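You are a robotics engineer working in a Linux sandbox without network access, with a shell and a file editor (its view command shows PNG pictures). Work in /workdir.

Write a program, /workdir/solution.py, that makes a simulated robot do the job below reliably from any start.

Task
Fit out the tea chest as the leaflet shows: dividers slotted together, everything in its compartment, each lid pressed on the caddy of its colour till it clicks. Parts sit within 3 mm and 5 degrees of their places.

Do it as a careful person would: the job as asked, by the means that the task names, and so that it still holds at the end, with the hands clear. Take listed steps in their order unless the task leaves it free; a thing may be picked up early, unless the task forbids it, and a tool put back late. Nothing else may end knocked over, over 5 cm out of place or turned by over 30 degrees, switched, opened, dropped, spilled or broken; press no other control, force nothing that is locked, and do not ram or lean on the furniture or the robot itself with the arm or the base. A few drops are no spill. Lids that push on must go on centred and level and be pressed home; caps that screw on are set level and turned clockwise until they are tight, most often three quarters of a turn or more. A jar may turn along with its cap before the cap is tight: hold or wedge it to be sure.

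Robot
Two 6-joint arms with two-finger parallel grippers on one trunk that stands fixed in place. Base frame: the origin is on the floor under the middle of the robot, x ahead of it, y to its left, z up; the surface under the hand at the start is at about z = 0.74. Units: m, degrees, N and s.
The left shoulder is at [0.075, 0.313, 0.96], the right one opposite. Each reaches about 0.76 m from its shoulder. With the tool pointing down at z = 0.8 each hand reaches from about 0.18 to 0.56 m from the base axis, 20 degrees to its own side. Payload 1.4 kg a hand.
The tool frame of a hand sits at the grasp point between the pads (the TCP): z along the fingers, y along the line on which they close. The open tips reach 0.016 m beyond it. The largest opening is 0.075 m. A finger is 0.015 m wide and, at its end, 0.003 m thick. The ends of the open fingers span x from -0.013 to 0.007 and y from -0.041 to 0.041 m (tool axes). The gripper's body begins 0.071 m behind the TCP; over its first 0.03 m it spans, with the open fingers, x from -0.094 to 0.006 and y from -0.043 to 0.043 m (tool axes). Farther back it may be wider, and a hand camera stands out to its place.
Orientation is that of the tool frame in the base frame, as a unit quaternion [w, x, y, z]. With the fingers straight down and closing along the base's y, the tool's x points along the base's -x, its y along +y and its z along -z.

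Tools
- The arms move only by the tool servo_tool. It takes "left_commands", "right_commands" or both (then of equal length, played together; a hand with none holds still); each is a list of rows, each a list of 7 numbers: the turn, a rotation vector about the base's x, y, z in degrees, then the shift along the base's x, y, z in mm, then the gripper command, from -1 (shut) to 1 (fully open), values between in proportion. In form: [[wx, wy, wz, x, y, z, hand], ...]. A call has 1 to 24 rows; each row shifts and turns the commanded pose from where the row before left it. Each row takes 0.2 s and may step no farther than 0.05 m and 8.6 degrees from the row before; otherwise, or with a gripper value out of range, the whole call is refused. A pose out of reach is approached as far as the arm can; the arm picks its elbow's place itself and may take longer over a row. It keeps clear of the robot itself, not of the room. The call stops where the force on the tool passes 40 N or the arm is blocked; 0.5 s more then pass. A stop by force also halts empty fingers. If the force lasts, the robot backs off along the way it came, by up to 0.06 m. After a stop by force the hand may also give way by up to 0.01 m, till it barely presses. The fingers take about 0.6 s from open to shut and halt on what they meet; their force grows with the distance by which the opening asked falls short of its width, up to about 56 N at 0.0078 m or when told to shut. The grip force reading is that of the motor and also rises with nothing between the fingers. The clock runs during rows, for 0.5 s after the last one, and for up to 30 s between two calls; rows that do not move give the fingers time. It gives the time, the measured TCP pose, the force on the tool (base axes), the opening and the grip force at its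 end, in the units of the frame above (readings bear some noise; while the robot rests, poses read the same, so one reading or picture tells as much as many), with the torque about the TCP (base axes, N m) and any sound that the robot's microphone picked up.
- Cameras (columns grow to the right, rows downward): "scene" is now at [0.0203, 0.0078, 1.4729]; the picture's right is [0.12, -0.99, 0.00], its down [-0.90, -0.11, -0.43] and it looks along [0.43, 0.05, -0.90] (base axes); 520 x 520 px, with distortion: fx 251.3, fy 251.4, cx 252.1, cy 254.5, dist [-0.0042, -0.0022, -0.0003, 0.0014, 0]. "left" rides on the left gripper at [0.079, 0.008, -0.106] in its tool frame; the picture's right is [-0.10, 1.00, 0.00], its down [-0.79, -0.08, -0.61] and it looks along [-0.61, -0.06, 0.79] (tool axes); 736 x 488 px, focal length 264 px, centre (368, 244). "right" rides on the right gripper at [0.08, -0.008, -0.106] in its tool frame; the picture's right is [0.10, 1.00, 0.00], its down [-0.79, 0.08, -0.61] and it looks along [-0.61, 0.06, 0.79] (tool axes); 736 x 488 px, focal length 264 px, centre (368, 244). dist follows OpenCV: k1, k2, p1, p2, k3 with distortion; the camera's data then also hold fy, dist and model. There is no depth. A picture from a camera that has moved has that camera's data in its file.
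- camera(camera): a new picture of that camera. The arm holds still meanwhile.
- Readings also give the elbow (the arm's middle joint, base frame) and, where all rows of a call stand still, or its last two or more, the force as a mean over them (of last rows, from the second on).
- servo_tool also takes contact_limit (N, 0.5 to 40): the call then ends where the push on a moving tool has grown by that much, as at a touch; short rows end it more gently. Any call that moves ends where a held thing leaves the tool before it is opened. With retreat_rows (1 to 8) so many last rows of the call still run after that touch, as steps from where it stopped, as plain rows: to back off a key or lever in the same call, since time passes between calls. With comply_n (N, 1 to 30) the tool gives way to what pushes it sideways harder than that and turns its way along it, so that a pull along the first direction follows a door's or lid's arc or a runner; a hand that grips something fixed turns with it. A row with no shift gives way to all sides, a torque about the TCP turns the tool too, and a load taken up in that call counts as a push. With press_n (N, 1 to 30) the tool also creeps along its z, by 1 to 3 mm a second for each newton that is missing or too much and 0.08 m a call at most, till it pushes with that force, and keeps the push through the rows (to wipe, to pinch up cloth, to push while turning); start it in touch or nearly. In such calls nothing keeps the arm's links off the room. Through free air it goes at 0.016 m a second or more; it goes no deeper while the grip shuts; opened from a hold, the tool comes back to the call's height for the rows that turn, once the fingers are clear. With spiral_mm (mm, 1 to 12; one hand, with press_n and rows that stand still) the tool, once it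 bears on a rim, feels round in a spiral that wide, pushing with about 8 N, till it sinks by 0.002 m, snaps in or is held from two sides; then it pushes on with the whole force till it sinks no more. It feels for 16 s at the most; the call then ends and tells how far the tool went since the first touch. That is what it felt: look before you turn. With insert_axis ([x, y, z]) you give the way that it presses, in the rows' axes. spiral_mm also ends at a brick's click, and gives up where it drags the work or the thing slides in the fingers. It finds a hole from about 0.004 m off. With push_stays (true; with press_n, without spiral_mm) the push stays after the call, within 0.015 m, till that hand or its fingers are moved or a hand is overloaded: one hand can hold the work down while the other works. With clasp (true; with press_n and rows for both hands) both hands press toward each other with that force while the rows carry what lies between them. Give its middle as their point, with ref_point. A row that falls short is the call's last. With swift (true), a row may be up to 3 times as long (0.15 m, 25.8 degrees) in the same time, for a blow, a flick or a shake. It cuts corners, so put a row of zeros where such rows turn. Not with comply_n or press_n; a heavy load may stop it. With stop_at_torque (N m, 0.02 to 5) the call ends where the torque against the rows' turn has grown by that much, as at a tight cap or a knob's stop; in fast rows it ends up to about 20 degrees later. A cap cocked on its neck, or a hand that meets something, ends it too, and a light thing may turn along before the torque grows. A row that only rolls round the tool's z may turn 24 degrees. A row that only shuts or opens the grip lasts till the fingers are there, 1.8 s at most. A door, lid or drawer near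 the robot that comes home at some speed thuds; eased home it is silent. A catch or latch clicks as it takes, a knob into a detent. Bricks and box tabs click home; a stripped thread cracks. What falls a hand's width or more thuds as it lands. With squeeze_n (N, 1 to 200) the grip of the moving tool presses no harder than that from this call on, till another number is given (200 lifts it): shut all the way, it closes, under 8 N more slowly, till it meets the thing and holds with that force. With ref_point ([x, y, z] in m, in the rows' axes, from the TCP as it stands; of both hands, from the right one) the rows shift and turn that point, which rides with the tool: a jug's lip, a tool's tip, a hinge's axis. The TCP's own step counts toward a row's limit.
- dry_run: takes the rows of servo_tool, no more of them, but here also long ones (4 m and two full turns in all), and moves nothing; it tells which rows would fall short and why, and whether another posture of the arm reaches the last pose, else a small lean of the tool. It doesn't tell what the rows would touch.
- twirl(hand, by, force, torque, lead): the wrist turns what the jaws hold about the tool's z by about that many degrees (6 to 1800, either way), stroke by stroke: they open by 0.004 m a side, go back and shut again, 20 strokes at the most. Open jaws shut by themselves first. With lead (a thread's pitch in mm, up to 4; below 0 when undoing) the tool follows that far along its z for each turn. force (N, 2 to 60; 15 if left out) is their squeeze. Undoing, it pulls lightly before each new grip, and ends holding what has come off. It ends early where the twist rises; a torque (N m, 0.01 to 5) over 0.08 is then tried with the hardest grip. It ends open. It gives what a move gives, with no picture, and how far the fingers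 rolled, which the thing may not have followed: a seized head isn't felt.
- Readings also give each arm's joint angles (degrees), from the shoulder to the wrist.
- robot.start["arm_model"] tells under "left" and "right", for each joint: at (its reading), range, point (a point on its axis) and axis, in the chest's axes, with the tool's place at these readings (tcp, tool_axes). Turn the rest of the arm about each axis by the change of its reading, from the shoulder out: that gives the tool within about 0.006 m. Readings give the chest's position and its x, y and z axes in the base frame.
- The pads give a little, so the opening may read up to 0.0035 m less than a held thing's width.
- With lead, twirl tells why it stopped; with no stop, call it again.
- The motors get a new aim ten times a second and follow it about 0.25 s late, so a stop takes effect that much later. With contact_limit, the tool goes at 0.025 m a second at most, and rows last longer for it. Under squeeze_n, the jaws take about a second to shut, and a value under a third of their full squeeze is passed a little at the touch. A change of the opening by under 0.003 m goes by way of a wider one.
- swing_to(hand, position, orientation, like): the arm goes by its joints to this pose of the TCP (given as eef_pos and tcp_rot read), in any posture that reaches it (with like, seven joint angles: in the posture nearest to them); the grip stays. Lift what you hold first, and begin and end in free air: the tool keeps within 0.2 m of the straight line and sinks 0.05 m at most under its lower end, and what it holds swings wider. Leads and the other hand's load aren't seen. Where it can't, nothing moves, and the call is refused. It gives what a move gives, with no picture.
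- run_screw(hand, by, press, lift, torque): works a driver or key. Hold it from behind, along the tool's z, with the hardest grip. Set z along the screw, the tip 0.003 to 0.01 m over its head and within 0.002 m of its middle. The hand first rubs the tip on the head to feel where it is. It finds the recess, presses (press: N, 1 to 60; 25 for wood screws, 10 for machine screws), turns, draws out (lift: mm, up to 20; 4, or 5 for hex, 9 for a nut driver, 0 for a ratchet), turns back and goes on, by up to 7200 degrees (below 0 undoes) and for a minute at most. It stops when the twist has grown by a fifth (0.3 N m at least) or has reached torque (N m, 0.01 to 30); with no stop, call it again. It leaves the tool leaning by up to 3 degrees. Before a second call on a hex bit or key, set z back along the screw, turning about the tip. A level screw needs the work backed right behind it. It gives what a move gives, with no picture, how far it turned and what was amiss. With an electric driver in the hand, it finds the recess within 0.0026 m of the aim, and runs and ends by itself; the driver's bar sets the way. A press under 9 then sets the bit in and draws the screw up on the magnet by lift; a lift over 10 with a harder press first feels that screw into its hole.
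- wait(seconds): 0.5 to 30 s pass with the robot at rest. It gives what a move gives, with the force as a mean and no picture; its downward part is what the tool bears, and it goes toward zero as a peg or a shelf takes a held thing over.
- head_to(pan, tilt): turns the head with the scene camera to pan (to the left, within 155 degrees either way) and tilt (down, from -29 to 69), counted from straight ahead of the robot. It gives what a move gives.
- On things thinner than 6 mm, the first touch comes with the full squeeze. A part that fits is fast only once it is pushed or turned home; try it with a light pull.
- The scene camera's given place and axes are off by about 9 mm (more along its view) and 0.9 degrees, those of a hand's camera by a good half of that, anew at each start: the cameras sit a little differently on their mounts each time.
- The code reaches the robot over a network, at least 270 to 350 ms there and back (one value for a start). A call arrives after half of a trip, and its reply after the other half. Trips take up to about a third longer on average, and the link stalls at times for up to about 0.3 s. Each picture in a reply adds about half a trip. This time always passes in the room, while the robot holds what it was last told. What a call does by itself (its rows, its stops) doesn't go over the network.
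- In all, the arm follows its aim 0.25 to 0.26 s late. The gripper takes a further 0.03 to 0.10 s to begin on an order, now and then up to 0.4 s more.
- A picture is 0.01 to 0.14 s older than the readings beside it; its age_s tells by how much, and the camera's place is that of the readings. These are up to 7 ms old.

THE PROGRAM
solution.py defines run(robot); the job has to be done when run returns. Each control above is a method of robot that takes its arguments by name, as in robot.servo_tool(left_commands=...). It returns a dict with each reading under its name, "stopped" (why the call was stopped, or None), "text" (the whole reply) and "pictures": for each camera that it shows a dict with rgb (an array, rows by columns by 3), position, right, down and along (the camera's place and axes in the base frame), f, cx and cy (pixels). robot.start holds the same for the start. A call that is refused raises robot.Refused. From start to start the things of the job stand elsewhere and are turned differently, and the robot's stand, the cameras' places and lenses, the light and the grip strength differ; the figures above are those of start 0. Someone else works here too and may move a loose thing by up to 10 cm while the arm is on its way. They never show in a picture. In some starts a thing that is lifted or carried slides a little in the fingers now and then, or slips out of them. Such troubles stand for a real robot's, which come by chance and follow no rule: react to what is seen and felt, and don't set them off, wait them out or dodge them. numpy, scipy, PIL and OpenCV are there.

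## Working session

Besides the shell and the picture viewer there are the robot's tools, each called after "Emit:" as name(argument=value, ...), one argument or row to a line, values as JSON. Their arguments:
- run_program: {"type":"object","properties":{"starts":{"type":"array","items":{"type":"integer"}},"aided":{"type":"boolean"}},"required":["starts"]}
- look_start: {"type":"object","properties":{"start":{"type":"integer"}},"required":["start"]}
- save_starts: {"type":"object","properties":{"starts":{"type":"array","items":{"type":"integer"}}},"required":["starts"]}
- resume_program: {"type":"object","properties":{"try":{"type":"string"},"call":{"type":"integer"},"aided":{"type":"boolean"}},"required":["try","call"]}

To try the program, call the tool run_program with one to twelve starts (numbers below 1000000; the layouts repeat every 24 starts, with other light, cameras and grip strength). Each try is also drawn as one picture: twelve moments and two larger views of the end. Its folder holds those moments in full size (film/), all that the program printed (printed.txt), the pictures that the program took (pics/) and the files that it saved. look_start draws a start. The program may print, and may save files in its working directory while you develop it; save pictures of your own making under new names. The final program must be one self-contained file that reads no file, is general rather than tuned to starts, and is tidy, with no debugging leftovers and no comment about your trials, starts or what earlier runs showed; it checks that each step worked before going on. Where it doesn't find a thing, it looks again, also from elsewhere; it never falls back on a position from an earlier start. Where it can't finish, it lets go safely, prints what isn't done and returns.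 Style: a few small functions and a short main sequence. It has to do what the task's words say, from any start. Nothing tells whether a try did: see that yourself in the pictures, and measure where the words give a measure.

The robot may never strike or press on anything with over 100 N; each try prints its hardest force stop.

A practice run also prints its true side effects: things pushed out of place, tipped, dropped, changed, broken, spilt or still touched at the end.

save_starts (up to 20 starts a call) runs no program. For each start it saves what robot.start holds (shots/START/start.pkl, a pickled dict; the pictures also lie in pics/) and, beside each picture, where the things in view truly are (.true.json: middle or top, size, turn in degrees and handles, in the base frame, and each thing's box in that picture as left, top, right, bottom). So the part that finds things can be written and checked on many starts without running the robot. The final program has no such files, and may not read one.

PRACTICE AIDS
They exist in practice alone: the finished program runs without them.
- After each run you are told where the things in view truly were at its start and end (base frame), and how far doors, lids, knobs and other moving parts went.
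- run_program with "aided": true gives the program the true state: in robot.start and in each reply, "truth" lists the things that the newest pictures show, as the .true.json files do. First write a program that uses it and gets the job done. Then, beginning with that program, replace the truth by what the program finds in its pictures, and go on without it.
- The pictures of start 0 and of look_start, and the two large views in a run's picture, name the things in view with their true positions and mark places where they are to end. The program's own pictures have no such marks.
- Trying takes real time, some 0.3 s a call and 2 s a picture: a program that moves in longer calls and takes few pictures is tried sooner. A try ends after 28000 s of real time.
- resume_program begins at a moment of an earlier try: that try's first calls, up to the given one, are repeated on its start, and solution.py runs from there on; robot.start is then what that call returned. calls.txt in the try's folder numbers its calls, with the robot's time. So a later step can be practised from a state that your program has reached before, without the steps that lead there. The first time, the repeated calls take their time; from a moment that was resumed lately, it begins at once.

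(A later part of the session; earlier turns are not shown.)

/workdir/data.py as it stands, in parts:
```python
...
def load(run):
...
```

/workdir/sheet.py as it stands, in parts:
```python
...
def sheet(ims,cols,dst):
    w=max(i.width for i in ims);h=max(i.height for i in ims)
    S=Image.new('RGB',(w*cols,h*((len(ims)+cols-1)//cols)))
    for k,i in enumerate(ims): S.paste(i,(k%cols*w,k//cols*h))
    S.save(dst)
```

View /workdir/v/a.png

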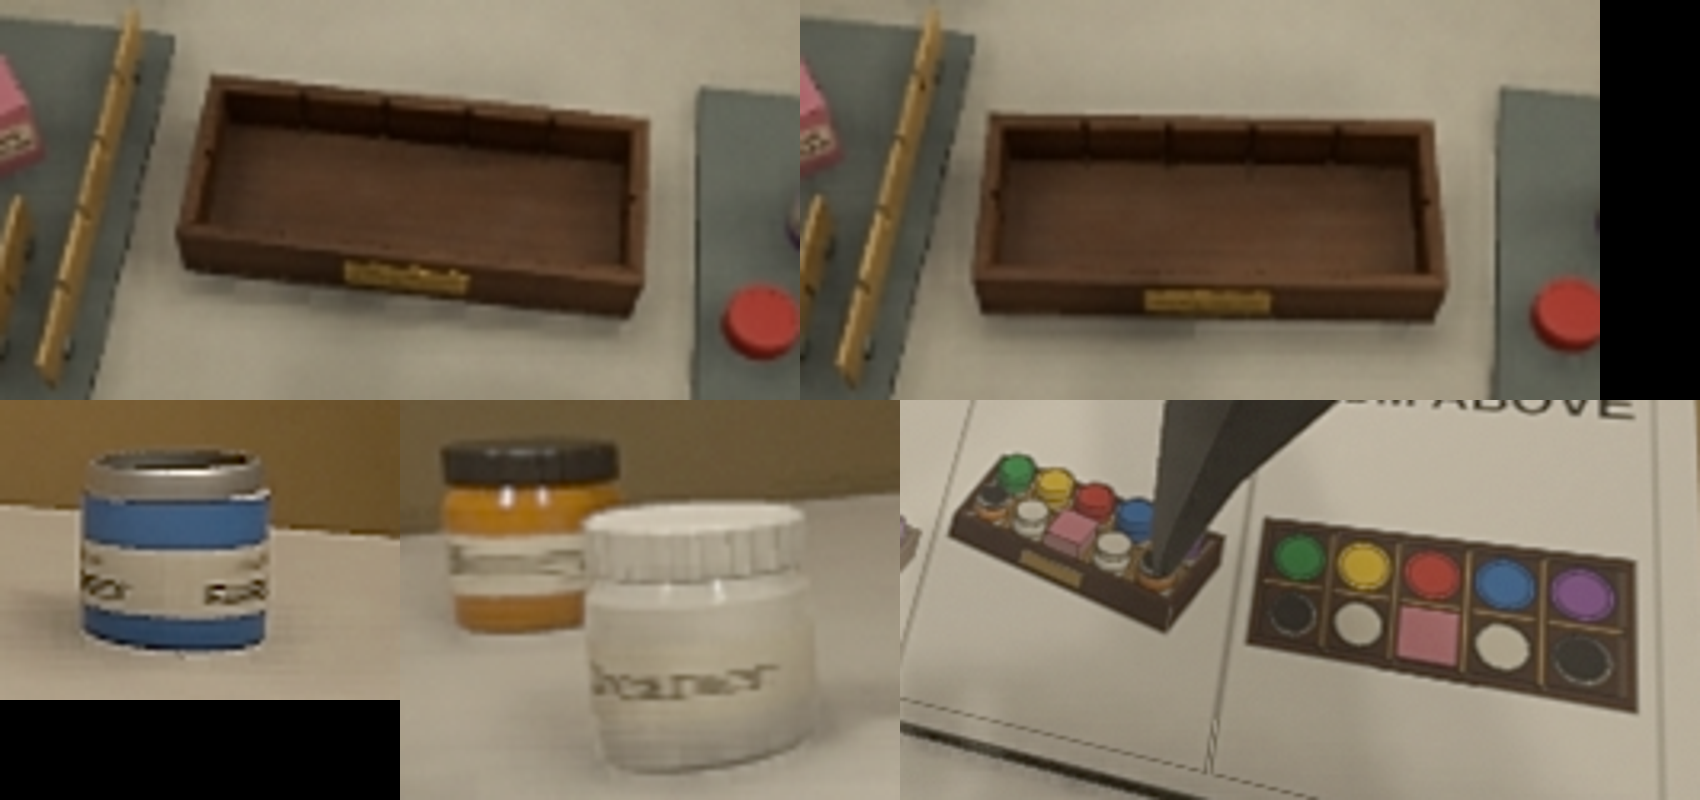

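```bash
cd /workdir; ls -la; cat kin.py; cat lib0.py; cat mk.sh
```

```text
total 2772
drwxr-xr-x  7 agent agent    4096 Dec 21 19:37 .
drwxr-xr-x 22 root  root     4096 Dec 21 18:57 ..
-rw-r--r--  1 agent agent     718 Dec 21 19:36 an1.py
-rw-r--r--  1 agent agent    1004 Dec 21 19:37 an2.py
-rw-r--r--  1 agent agent     318 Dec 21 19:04 crop.py
-rw-r--r--  1 agent agent     509 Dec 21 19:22 data.py
-rw-r--r--  1 agent agent    1443 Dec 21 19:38 exp.py
-rw-r--r--  1 agent agent 1579300 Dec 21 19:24 fit0.pkl
-rw-r--r--  1 agent agent    4098 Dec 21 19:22 fit0.py
-rw-r--r--  1 agent agent    1345 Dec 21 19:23 fit1.py
-rw-r--r--  1 agent agent 1152914 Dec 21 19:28 fit2.pkl
-rw-r--r--  1 agent agent    3045 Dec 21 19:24 fit2.py
-rw-r--r--  1 agent agent    2790 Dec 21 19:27 fit3.py
-rw-r--r--  1 agent agent    2583 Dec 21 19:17 kin.py
-rw-r--r--  1 agent agent    1090 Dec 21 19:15 kin0.py
-rw-r--r--  1 agent agent    2276 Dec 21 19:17 lib0.py
-rw-r--r--  1 agent agent      69 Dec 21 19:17 mk.sh
drwxr-xr-x  2 agent agent    4096 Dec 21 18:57 pics
-rw-r--r--  1 agent agent    1159 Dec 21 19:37 rect.py
drwxr-xr-x 11 agent agent    4096 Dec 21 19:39 runs
-rw-r--r--  1 agent agent     269 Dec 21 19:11 sheet.py
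drwxr-xr-x 26 agent agent    4096 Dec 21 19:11 shots
-rw-r--r--  1 agent agent    5598 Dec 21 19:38 solution.py
drwxr-xr-x  3 agent agent    4096 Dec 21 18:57 start0
drwxr-xr-x  2 agent agent    4096 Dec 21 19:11 v
import numpy as np
from scipy.spatial.transform import Rotation as Rot
np.set_printoptions(precision=4,suppress=True,linewidth=170)
def rx(a):
    c,s=np.cos(np.radians(a)),np.sin(np.radians(a)); return np.array([[1,0,0],[0,c,-s],[0,s,c]])
def ry(a):
    c,s=np.cos(np.radians(a)),np.sin(np.radians(a)); return np.array([[c,0,s],[0,1,0],[-s,0,c]])
def rz(a):
    c,s=np.cos(np.radians(a)),np.sin(np.radians(a)); return np.array([[c,-s,0],[s,c,0],[0,0,1]])
def quat(q): return Rot.from_quat([q[1],q[2],q[3],q[0]]).as_matrix()
def rvec(R): return Rot.from_matrix(R).as_rotvec(degrees=True)
def rmat(w): return Rot.from_rotvec(w,degrees=True).as_matrix()
DOWN=np.diag([-1.,1,-1])
def aim(psi,tau): return rz(psi)@ry(-tau)@DOWN
LO=np.array([-148,-88,2,-88,2,-118.]);HI=np.array([173,118,175,88,178,118.])
L1,L2,BEND=0.264,np.hypot(.06,.245),np.degrees(np.arctan2(.06,.245))
WR=np.array([0.044,0,0.1663])
def fk(s,q):
    R=rz(-s*q[0]); p=np.array([.06,.3*s,.96])+R@[.02,0,0]
    R=R@ry(q[1]); p=p+R@[0,0,.264]
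    R=R@ry(q[2]); p=p+R@[-.06,0,.245]
    R=R@ry(q[3]); p=p+R@[0,0,.074]
    R=R@rx(-s*q[4])@ry(q[5])@rx(90*s)
    return p+R@WR,R
def ik(s,p,R):
    w=p-R@WR-[.06,.3*s,.96]
    yaw=np.degrees(np.arctan2(w[1],w[0]))
    M=rz(-yaw)@R@rx(-90*s)
    q5=np.degrees(np.arccos(np.clip(M[1,1],-1,1)))
    th=np.degrees(np.arctan2(-s*M[0,1],-s*M[2,1]))%360
    q6=np.degrees(np.arctan2(-s*M[1,0],s*M[1,2]))
    a=np.hypot(w[0],w[1])-.02-.074*np.sin(np.radians(th)); b=w[2]-.074*np.cos(np.radians(th))
    d=np.hypot(a,b); slack=L1+L2-d
    e=np.degrees(np.arccos(np.clip((d*d-L1*L1-L2*L2)/(2*L1*L2),-1,1)))
    q2=np.degrees(np.arctan2(a,b)-np.arctan2(L2*np.sin(np.radians(e)),L1+L2*np.cos(np.radians(e))))
    q=np.array([-s*yaw,q2,e+BEND,th-q2-e-BEND,q5,q6])
    return q,slack,min((q-LO).min(),(HI-q).min())
def q6(r,h):
    q=r[h+'_joint angles']; return np.array(q[:2]+q[3:])
if __name__=='__main__':
    import pickle
    for n in (0,1,5):
        st=pickle.load(open(f'shots/{n}/start.pkl','rb'))
        for h,s in(('left',1),('right',-1)):
            q=q6(st,h); p,R=fk(s,q); print(q,(p-st[h+'_eef_pos'])*1000,rvec(R@quat(st[h+'_tcp_rot']).T),ik(s,p,R))
    for z in (0.75,0.79,0.85):
      print('z',z)
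      for psi in (0,30,45,60,90,115,135,150,180):
        out=[]
        for tau in (-60,-45,-30,-15,0,10,20,30,45,60,68):
            best=0
            for r in np.arange(0.3,0.8,0.004):
                q,sl,m=ik(1,np.array([.06+r,.3,z]),aim(psi,tau))
                if sl>0.003 and m>2: best=r
            out.append('%3d'%(best*1000))
        print('%3d:'%psi,*out)
import time,pickle
class Bot:
    def __init__(s,robot):
        s.robot=robot; s.r=robot.start; s.log=[]; s.t0=time.time()
        s.cmd={h:(np.array(s.r[h+'_eef_pos']),quat(s.r[h+'_tcp_rot'])) for h in('left','right')}
        s.g={'left':1.,'right':1.}
    def side(s,h): return 1 if h=='left' else -1
    def pose(s,h): return np.array(s.r[h+'_eef_pos']),quat(s.r[h+'_tcp_rot'])
    def rows(s,h,poses,g=None,verbose=True,**kw):
        if g is not None: s.g[h]=g
        p0,R0=s.cmd[h]; rows=[]
        for p,R in poses:
            rows.append([*map(float,rvec(R@R0.T)),*map(float,(p-p0)*1000),float(s.g[h])]); p0,R0=p,R
        for i in range(0,len(rows),24):
            s.r=s.robot.servo_tool(**{h+'_commands':rows[i:i+24]},**kw)
            if s.r['stopped']: break
        s.cmd[h]=(p0,R0); p,R=s.pose(h)
        s.log.append(('move',h,p0,R0,{k:v for k,v in s.r.items() if k not in('pictures',)}))
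        if verbose: print(h,'t%.1f'%s.r['clock'],'p',np.round(p*1000,1),'err',np.round((p-p0)*1000,1),np.round(rvec(R@R0.T),1),'F',s.r[h+'_force'],'w',s.r[h+'_grip_width'],s.r[h+'_grasp_force'],s.r['stopped'],s.r.get('sound',''))
        if s.r['stopped']: s.cmd[h]=(p,R)
        return s.r
    def line(s,h,p,R=None,step=25,extra=0,**kw):
        p0,R0=s.cmd[h]; R=R0 if R is None else R; p=np.array(p,float); w=rvec(R@R0.T)
        n=int(max(np.linalg.norm(p-p0)*1000/step,np.linalg.norm(w)/7))+1
        return s.rows(h,[(p0+(p-p0)*k/n,rmat(w*k/n)@R0) for k in range(1,n+1)]+[(p,R)]*extra,**kw)
    def jmove(s,h,p,R,**kw):
        sd=s.side(h); qa=ik(sd,*s.cmd[h])[0]; qb,sl,m=ik(sd,np.array(p),R); assert sl>0 and m>0,(p,qb,sl)
        n=1
        while True:
            P=[fk(sd,qa+(qb-qa)*k/n) for k in range(n+1)]
            if all(np.linalg.norm(a[0]-b[0])<.035 and np.linalg.norm(rvec(a[1]@b[1].T))<8 for a,b in zip(P,P[1:])): break
            n+=1
        return s.rows(h,P[1:],**kw)
    def pic(s,c,tag=''):
        r=s.robot.camera(camera=c); p=r['pictures'][c]
        s.log.append(('pic',c,tag,{k:v for k,v in p.items() if k!='rgb'},{k:v for k,v in s.r.items() if k not in('pictures',)},r.get('truth'),dict(s.cmd)))
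        return r
    def save(s):
        pickle.dump(s.log,open('log.pkl','wb')); print('real',time.time()-s.t0,'began',s.t0%10000)
( sed '/^if __name__/,$d' kin.py; cat lib0.py exp.py ) > solution.py
```

```bash
cd /workdir; cat data.py; cat fit0.py; cat sheet.py; cat crop.py; ls runs; ls shots/0 shots/0/pics
```

```text
import pickle,glob,cv2,numpy as np
def load(run):
    log=pickle.load(open(f'runs/{run}/log.pkl','rb'))
    files=[f for f in sorted(glob.glob(f'runs/{run}/pics/*.png')) if not f.split('/')[-1].startswith('000_')]
    pics=[e for e in log if e[0]=='pic']
    assert len(files)==len(pics),(len(files),len(pics))
    out=[]
    for f,e in zip(files,pics):
        p=dict(e[3]); p.update(file=f,cam=e[1],tag=e[2],r=e[4],truth=e[5],cmd=e[6]); p['rgb']=cv2.imread(f)[:,:,::-1].copy(); out.append(p)
    return out
from kin import *; from data import *
from scipy.ndimage import map_coordinates, gaussian_filter1d
from scipy.optimize import least_squares
def camof(p): return np.array(p['position']),Rot.from_matrix(np.c_[p['right'],p['down'],p['along']]).as_matrix()
def proj(X,c,R,f=263.5):
    x=(X-c)@R; return x[...,:2]/x[...,2:]*f+[367.5,243.5]
def box_sil(lo,hi,c,step=.004):
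    P=[];T=[];N=[]
    for ax in range(3):
        a,b=[k for k in range(3) if k!=ax]
        for sa in(0,1):
            for sb in (0,1):
                va=c[a]>hi[a] if sa else c[a]<lo[a]; vb=c[b]>hi[b] if sb else c[b]<lo[b]
                if va==vb: continue
                n=max(3,int((hi[ax]-lo[ax])/step))
                for t in np.linspace(.04,.96,n):
                    u=np.zeros(3);u[ax]=t;u[a]=sa;u[b]=sb; P.append(u)
                    d=np.zeros(3);d[ax]=1;T.append(d); o=np.zeros(3);o[a]=2*sa-1;o[b]=2*sb-1;N.append(o)
    return np.array(P),np.array(T),np.array(N)
def normals(X,T,N,c,R):
    u=proj(X,c,R); t=proj(X+T*1e-4,c,R)-u; t/=np.linalg.norm(t,axis=1)[:,None]; n=np.c_[t[:,1],-t[:,0]]
    o=proj(X+N*1e-4,c,R)-u; n*=np.sign((n*o).sum(1))[:,None]; return u,n
def prof(img,u,n,s):
    q=u[:,None]+n[:,None]*s[None,:,None]
    return cv2.remap(img,q[...,0].astype('f4'),q[...,1].astype('f4'),cv2.INTER_LINEAR,borderMode=cv2.BORDER_CONSTANT,borderValue=(np.nan,)*4)
def handmask(P):
    m=np.max([cv2.GaussianBlur(p['rgb'].astype('f4'),(0,0),1)[...,0]/np.percentile(p['rgb'][...,0],90) for p in P],0)
    sat=np.max([(cv2.GaussianBlur(p['rgb'].astype('f4'),(0,0),1.5)+8)@[1,0,0]/((cv2.GaussianBlur(p['rgb'].astype('f4'),(0,0),1.5)+8)@[0,0,1]) for p in P],0)
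    k=((m<.6)&(sat<1.7)).astype('u1'); k[:190]=0; k[400:]=1
    k=cv2.morphologyEx(k,cv2.MORPH_CLOSE,np.ones((9,9)))
    return cv2.dilate(k,np.ones((9,9)))>0
def fitbox(p,lo,hi,hm,c=None,R=None,ranges=(45,30,20,10,5,3,2)):
    c0,R0=camof(p)
    if c is None: c,R=c0,R0
    im=p['rgb'].astype('f4'); b=cv2.GaussianBlur(im,(0,0),1.2)+4
    rg=np.log(b[...,0]/b[...,1]); gb=np.log(b[...,1]/b[...,2])
    lum=im.mean(2); bright=lum>np.percentile(lum,80); rg-=np.median(rg[bright]); gb-=np.median(gb[bright])
    brown=(np.clip((rg-.1)/.1,0,1)*(gb<rg*1.0+.05)*(gb>-.05)).astype('f4'); brown[hm]=np.nan; lum[hm]=np.nan
    for rng in ranges:
        U,T,N=box_sil(lo,hi,c); X=lo+U*(hi-lo); u,n=normals(X,T,N,c,R)
        if rng>4:
            s=np.arange(-rng-8,rng+8.1,1.); pr=prof(brown,u,n,s); k=np.r_[-np.ones(8),0,np.ones(8)]/8
            g=np.array([np.convolve(x,k,'valid') for x in pr]); s=s[8:-8]; thr=.5
        else:
            s=np.arange(-rng-2,rng+2.1,.25); t=np.c_[-n[:,1],n[:,0]]; pr=sum(prof(lum,u+t*k,n,s) for k in(-1,0,1))/3
            g=gaussian_filter1d(pr,2.5,axis=1,order=1)[:,8:-8]*4; s=s[8:-8]; thr=5
        g=np.nan_to_num(g); i=g.argmax(1); ok=(g.max(1)>thr)&(i>0)&(i<len(s)-1); i=np.clip(i,1,len(s)-2); r=np.arange(len(i))
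        d=s[i]+(s[1]-s[0])*.5*(g[r,i-1]-g[r,i+1])/np.minimum(g[r,i-1]-2*g[r,i]+g[r,i+1],-1e-6)*(rng<4)
        m=(u+n*d[:,None])[ok]; X=X[ok]; n=n[ok]; U=U[ok]
        def res(x): return np.r_[((proj(X,c+x[:3]/1000,rmat(x[3:])@R)-m)*n).sum(1)/max(rng/8,.3),(c*1000+x[:3]-c0*1000)/20,rvec(rmat(x[3:])@R@R0.T)/4]
        o=least_squares(res,np.zeros(6),loss='cauchy'); c=c+o.x[:3]/1000; R=rmat(o.x[3:])@R
    e=o.fun[:-6]*.3
    return c,R,U,m,n,e,np.linalg.inv(o.jac.T@o.jac)
if __name__=='__main__':
    out={}
    for s in (0,2,5,20):
        P=load(f'005_start{s}'); ld=[t for t in P[0]['truth'] if t['name']=='long divider'][0]['centre']
        cc=np.array([ld[0]+.022,ld[1]-.246,.74]); lo=cc-[.066,.15,0]; hi=cc+[.066,.15,.044]
        for h in('left','right'):
            Q=[p for p in P if p['cam']==h]; hm=handmask(Q)
            for k,p in enumerate(Q[:14]):
                c,R,U,m,n,e,C=fitbox(p,lo,hi,hm); c0,R0=camof(p)
                out[s,h,k]=(cc,c,R,U,m,n,e,p['r'],c0,R0)
                if k<5: print(s,h,k,np.round((c-c0)*1000,1),np.round(rvec(R@R0.T),1),np.round(rvec(R0.T@R),1),len(e),(abs(e)<.7).sum(),'%.2f'%np.median(abs(e)))
    pickle.dump(out,open('fit0.pkl','wb'))
from PIL import Image, ImageDraw
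import sys
def sheet(ims,cols,dst):
    w=max(i.width for i in ims);h=max(i.height for i in ims)
    S=Image.new('RGB',(w*cols,h*((len(ims)+cols-1)//cols)))
    for k,i in enumerate(ims): S.paste(i,(k%cols*w,k//cols*h))
    S.save(dst)
import sys
from PIL import Image
def crop(src,box,scale,dst):
    im=Image.open(src).convert('RGB').crop(box); im=im.resize((int(im.width*scale),int(im.height*scale)),Image.BICUBIC); im.save(dst)
if __name__=='__main__':
    a=sys.argv
    crop(a[1],tuple(map(int,a[2:6])),float(a[6]),a[7] if len(a)>7 else 'v/c.png')
002_start1
004_start0
005_start0
005_start2
005_start20
005_start5
006_start0
006_start20
007_start0
shots/0:
pics
start.pkl

shots/0/pics:
000_left.json
000_left.png
000_left.true.json
000_right.json
000_right.png
000_right.true.json
000_scene.json
000_scene.png
000_scene.true.json
```

View /workdir/start0/pics/000_scene.png

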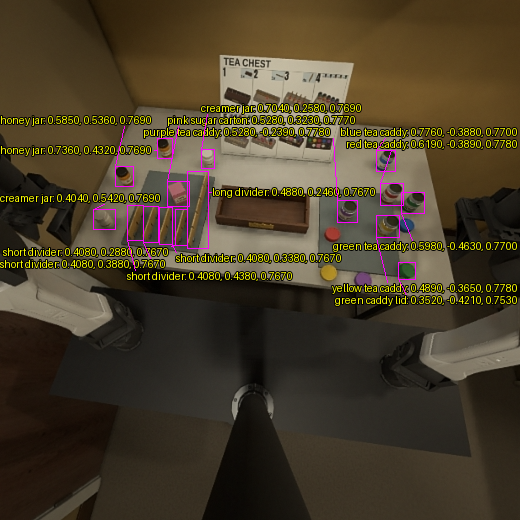

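```bash
cd /workdir; ls runs/005_start0 runs/005_start0/pics | head -80; cat shots/0/pics/000_scene.true.json | head -c 1500; cat exp.py; cat fit3.py; ls v | head -100
```

```text
runs/005_start0:
calls.txt
film
film.png
log.pkl
pics
printed.txt
solution.py

runs/005_start0/pics:
000_left.json
000_left.png
000_right.json
000_right.png
000_scene.json
000_scene.png
003_scene.json
003_scene.png
005_left.json
005_left.png
008_left.json
008_left.png
010_left.json
010_left.png
013_left.json
013_left.png
015_left.json
015_left.png
018_left.json
018_left.png
020_left.json
020_left.png
023_left.json
023_left.png
025_left.json
025_left.png
028_left.json
028_left.png
030_left.json
030_left.png
032_left.json
032_left.png
035_left.json
035_left.png
037_left.json
037_left.png
039_left.json
039_left.png
044_right.json
044_right.png
046_right.json
046_right.png
049_right.json
049_right.png
051_right.json
051_right.png
054_right.json
054_right.png
056_right.json
056_right.png
059_right.json
059_right.png
061_right.json
061_right.png
063_right.json
063_right.png
066_right.json
066_right.png
068_right.json
068_right.png
070_right.json
070_right.png
073_right.json
073_right.png
076_right.json
076_right.png
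078_right.json
078_right.png
081_scene.json
081_scene.png
{"time_s": 0.0, "things": [{"name": "long divider", "centre": [0.488, 0.246, 0.767], "size": [0.283, 0.004, 0.038], "yaw": 0.0, "tilt": 0, "foot_top_z": [0.748, 0.786], "box": [187, 171, 208, 248]}, {"name": "short divider", "centre": [0.408, 0.288, 0.767], "size": [0.115, 0.004, 0.038], "yaw": 0.0, "tilt": 0, "foot_top_z": [0.748, 0.786], "box": [175, 209, 187, 245]}, {"name": "short divider", "centre": [0.408, 0.338, 0.767], "size": [0.115, 0.004, 0.038], "yaw": 0.0, "tilt": 0, "foot_top_z": [0.748, 0.786], "box": [159, 207, 172, 244]}, {"name": "short divider", "centre": [0.408, 0.388, 0.767], "size": [0.115, 0.004, 0.038], "yaw": 0.0, "tilt": 0, "foot_top_z": [0.748, 0.786], "box": [143, 206, 158, 242]}, {"name": "short divider", "centre": [0.408, 0.438, 0.767], "size": [0.115, 0.004, 0.038], "yaw": 0.0, "tilt": 0, "foot_top_z": [0.748, 0.786], "box": [127, 205, 143, 240]}, {"name": "green tea caddy", "centre": [0.598, -0.463, 0.77], "size": [0.046, 0.046, 0.06], "yaw": -98.0, "tilt": 0, "foot_top_z": [0.74, 0.8], "box": [401, 192, 424, 213]}, {"name": "yellow tea caddy", "centre": [0.489, -0.365, 0.778], "size": [0.046, 0.046, 0.06], "yaw": -10.0, "tilt": 0, "foot_top_z": [0.748, 0.808], "box": [376, 215, 399, 237]}, {"name": "red tea caddy", "centre": [0.619, -0.389, 0.778], "size": [0.046, 0.046, 0.06], "yaw": -2.0, "tilt": 0, "foot_top_z": [0.748, 0.808], "box": [380, 183, 403, 205]}, {"name": "blue tea caddy", "centre": [0.776, -0.388, 0.77], "size": [0.046, 0.046, 0def run(robot):
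    b=Bot(robot)
    import sys; out=sys.stdout; sys.stdout=open('out.txt','w')
    c=np.array([.51,.036,.785])
    def park(h):
        s=b.side(h); b.jmove(h,*fk(s,np.array([-15,-15,115,70,90,-15.])),verbose=False)
    def grab(h,p,R,look=True):
        p=np.array(p); b.jmove(h,p+[0,0,.09]-R[:,2]*.03,R,g=1); b.line(h,p-R[:,2]*.035); b.pic(h,'near'); b.line(h,p,step=12); b.pic(h,'at')
        b.line(h,p,g=-1,extra=3); print(b.r['text'][:10]); b.pic(h,'grip'); b.line(h,p+[0,0,.06]); b.pic(h,'held'); b.line(h,p+[0,0,.004],step=10); b.line(h,b.cmd[h][0],g=1,extra=2); b.line(h,p+[0,0,.09]-R[:,2]*.03)
    try:
        h='right'
        grab(h,[.528,-.239,.803],aim(5,20))
        grab(h,[.448,-.197,.762],aim(15,10))
        b.jmove(h,[.58,-.06,.9],aim(25,45)); b.pic(h,'leaf')
        b.jmove(h,[.66,-.05,.86],aim(22,50)); b.pic(h,'leaf')
        park(h)
        h='left'
        b.jmove(h,[.64,.10,.88],aim(-15,45)); b.pic(h,'leaf')
        grab(h,[.704,.258,.795],aim(0,45))
        grab(h,[.585,.536,.795],aim(22,28))
        grab(h,[.528,.323,.803],aim(35,15))
        b.jmove(h,c+[-.04,.1,.09],aim(0,22),g=-1)
        b.line(h,c+[-.04,.1,-.006]); b.pic(h,'push')
        b.line(h,c+[-.085,.1,-.006],step=3,contact_limit=25); b.pic(h,'push'); print(b.r['text'])
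        b.line(h,b.cmd[h][0]+[.02,0,0]); b.line(h,b.cmd[h][0]+[0,0,.08]); park(h); b.pic('scene')
    finally: b.save(); sys.stdout.flush(); sys.stdout=out
from fit0 import *
import scipy.sparse as sp
from scipy.sparse.linalg import spsolve
D=pickle.load(open('fit0.pkl','rb'))
S=(0,2,5,20); H=('left','right')
PP={s:load(f'005_start{s}') for s in S}
PIC={(s,h,k):p for s in S for h in H for k,p in enumerate([p for p in PP[s] if p['cam']==h][:14])}
HM={(s,h):handmask([p for p in PP[s] if p['cam']==h]) for s in S for h in H}
def sag(q):
    a=np.radians([q[1],q[1]+q[2]-BEND,q[1]+q[2]+q[3]]); r=np.sin(a)
    return np.array([r[0]*.264+r[1]*.17+r[2]*.06,r[1]*.17+r[2]*.06,r[2]*.06])
def camera(key,arm,dq,G):
    s,h,k=key; sd=1 if h=='left' else -1; mp,mR,q=D[key][10:13]
    qq=q+arm[:6]+dq; qq[1:4]+=G[3:6]*sag(q)
    p,R=fk(sd,qq); return p+R@(mp+arm[6:9]/1000),R@rmat(arm[9:12])@mR
def box(key,ch,G):
    cc=D[key][0]+[ch[0]/1000,ch[1]/1000,0]; d=np.array([.130,.298,.045])+G[:3]/1000
    return cc-d*[.5,.5,0],cc+d*[.5,.5,1]
keys=list(D); arms=[(s,h) for s in S for h in H]
def unpack(x): return x[:7],x[7:15].reshape(4,2),x[15:111].reshape(8,12),x[111:].reshape(-1,6)
x=np.zeros(111+6*len(keys)); M={k:D[k][3:6] for k in keys}
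IDX=unpack(np.arange(len(x)))
for it,(sq,sc) in enumerate([(.03,10),(.03,2),(.05,1),(.15,.3),(.4,.3)]):
    pw=np.r_[1/np.array([10,.01,10,10,10,10,3]),np.ones(8)/30,np.tile(1/np.array([3]*6+[4]*3+[.4]*3),8),np.ones(6*len(keys))/sq]**2
    for _ in range(7):
        Hs=np.diag(pw); g=pw*x; E=[]
        for i,key in enumerate(keys):
            ix=np.r_[IDX[0],IDX[1][S.index(key[0])],IDX[2][arms.index(key[:2])],IDX[3][i]]; U,m,n=M[key]
            def f(y):
                c,R=camera(key,y[9:21],y[21:],y[:7]); lo,hi=box(key,y[7:9],y[:7]); return ((proj(lo+U*(hi-lo),c,R,263.5+y[6])-m)*n).sum(1)
            e=f(x[ix]); J=np.array([(f(x[ix]+d*1e-4)-e)/1e-4 for d in np.eye(27)]).T; w=.3/(sc*sc+e*e); E.append(np.median(abs(e)))
            Hs[np.ix_(ix,ix)]+=J.T@(J*w[:,None]); g[ix]+=J.T@(w*e)
        x=x-np.linalg.solve(Hs,g)
    G,C,A,Q=unpack(x); print(it,np.median(E),np.max(E),'G',G,'\nC',C.ravel()); print(Q.std(0))
    if it in(1,4): print(np.round(A,1))
    if it<4:
      for i,key in enumerate(keys):
        c,R=camera(key,A[arms.index(key[:2])],Q[i],G); lo,hi=box(key,C[S.index(key[0])],G)
        p=dict(PIC[key]); p.update(position=c,right=R[:,0],down=R[:,1],along=R[:,2])
        M[key]=fitbox(p,lo,hi,HM[key[:2]],ranges=(12,) if it==0 else (5,3,2))[2:5]
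for i,key in enumerate(keys[:28]):
    c,R=camera(key,A[arms.index(key[:2])],Q[i],G); c0,R0=camera(key,A[arms.index(key[:2])],0*Q[i],G); mp,mR=D[key][10:12]
    print(key,np.round(D[key][12]),np.round(Q[i],2),np.round((c-R@mR.T@mp-c0+R0@mR.T@mp)*1000,1),'%.2f'%E[i])
pickle.dump((x,M,keys,[camera(key,A[arms.index(key[:2])],Q[i],G) for i,key in enumerate(keys)],[box(key,C[S.index(key[0])],G) for key in keys]),open('fit2.pkl','wb'))
a.png
b.png
s0.png
s1.png
s2.png
s3.png
```

```bash
cd /workdir; python3 -c "
from data import *; from sheet import *
P=load('005_start0')
print([(i,p['cam'],p['tag']) for i,p in enumerate(P)])
sheet([Image.fromarray(P[i]['rgb']) for i in (1,4,15,16,17,31)],2,'v/a.png')
P=load('007_start0')
print([(i,p['cam'],p['tag']) for i,p in enumerate(P)])
sheet([Image.fromarray(P[i]['rgb']) for i in (0,1,3,4,5,7)],2,'v/b.png')
"; cat runs/005_start0/solution.py | tail -40
```

```text
[(0, 'scene', 'parked'), (1, 'left', 'chest'), (2, 'left', 'chest'), (3, 'left', 'chest'), (4, 'left', 'chest'), (5, 'left', 'chest'), (6, 'left', 'chest'), (7, 'left', 'chest'), (8, 'left', 'chest'), (9, 'left', 'chest'), (10, 'left', 'chest'), (11, 'left', 'chest'), (12, 'left', 'chest'), (13, 'left', 'chest'), (14, 'left', 'chest'), (15, 'left', 'survey'), (16, 'right', 'chest'), (17, 'right', 'chest'), (18, 'right', 'chest'), (19, 'right', 'chest'), (20, 'right', 'chest'), (21, 'right', 'chest'), (22, 'right', 'chest'), (23, 'right', 'chest'), (24, 'right', 'chest'), (25, 'right', 'chest'), (26, 'right', 'chest'), (27, 'right', 'chest'), (28, 'right', 'chest'), (29, 'right', 'chest'), (30, 'right', 'survey'), (31, 'scene', 'parked')]
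[(0, 'right', 'near'), (1, 'right', 'at'), (2, 'right', 'grip'), (3, 'right', 'held'), (4, 'right', 'near'), (5, 'right', 'at'), (6, 'right', 'grip'), (7, 'right', 'held'), (8, 'right', 'leaf'), (9, 'right', 'leaf'), (10, 'left', 'leaf'), (11, 'left', 'near'), (12, 'left', 'at'), (13, 'left', 'grip'), (14, 'left', 'held'), (15, 'left', 'near'), (16, 'left', 'at'), (17, 'left', 'grip'), (18, 'left', 'held'), (19, 'left', 'near'), (20, 'left', 'at'), (21, 'left', 'grip'), (22, 'left', 'held'), (23, 'left', 'push'), (24, 'left', 'push'), (25, 'scene', '')]
        return s.r
    def line(s,h,p,R=None,step=25,extra=0,**kw):
        p0,R0=s.cmd[h]; R=R0 if R is None else R; p=np.array(p,float); w=rvec(R@R0.T)
        n=int(max(np.linalg.norm(p-p0)*1000/step,np.linalg.norm(w)/7))+1
        return s.rows(h,[(p0+(p-p0)*k/n,rmat(w*k/n)@R0) for k in range(1,n+1)]+[(p,R)]*extra,**kw)
    def jmove(s,h,p,R,**kw):
        sd=s.side(h); qa=ik(sd,*s.cmd[h])[0]; qb,sl,m=ik(sd,np.array(p),R); assert sl>0 and m>0,(p,qb,sl)
        n=1
        while True:
            P=[fk(sd,qa+(qb-qa)*k/n) for k in range(n+1)]
            if all(np.linalg.norm(a[0]-b[0])<.035 and np.linalg.norm(rvec(a[1]@b[1].T))<8 for a,b in zip(P,P[1:])): break
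            n+=1
        return s.rows(h,P[1:],**kw)
    def pic(s,c,tag=''):
        r=s.robot.camera(camera=c); p=r['pictures'][c]
        s.log.append(('pic',c,tag,{k:v for k,v in p.items() if k!='rgb'},{k:v for k,v in s.r.items() if k not in('pictures',)},r.get('truth'),dict(s.cmd)))
        return r
    def save(s):
        pickle.dump(s.log,open('log.pkl','wb')); print('real',time.time()-s.t0,'began',s.t0%10000)
def run(robot):
    b=Bot(robot); rng=np.random.default_rng(1)
    ld=[t for t in robot.start['truth'] if t['name']=='long divider'][0]['centre']
    c=np.array([ld[0]+.022,ld[1]-.246,.78])
    def park(h):
        s=b.side(h); b.jmove(h,*fk(s,np.array([-15,-25,120,75,90,-15.])),verbose=False)
    try:
        park('left');park('right'); b.pic('scene','parked')
        for h in('left','right'):
            s=b.side(h); n=0
            while n<14:
                cam=c+[rng.uniform(-.22,.02),s*rng.uniform(-.05,.3),rng.uniform(.17,.3)]
                R=aim(rng.uniform(-100,100),rng.uniform(-25,35))@rx(rng.uniform(-15,15))
                p=cam-R@[.079,0,-.106]
                q,sl,m=ik(s,p,R); v=R.T@(c-cam); v/=np.linalg.norm(v)
                if sl<.005 or m<4 or p[2]<.87 or v@[-.3,0,.95]<.9 or p[0]>.6 or s*p[1]<-.05: continue
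                b.jmove(h,p,R); b.pic(h,'chest'); n+=1
            b.jmove(h,[.45,s*.35,.95],aim(0,10)); b.pic(h,'survey')
            park(h)
        b.pic('scene','parked')
    finally: b.save()
```

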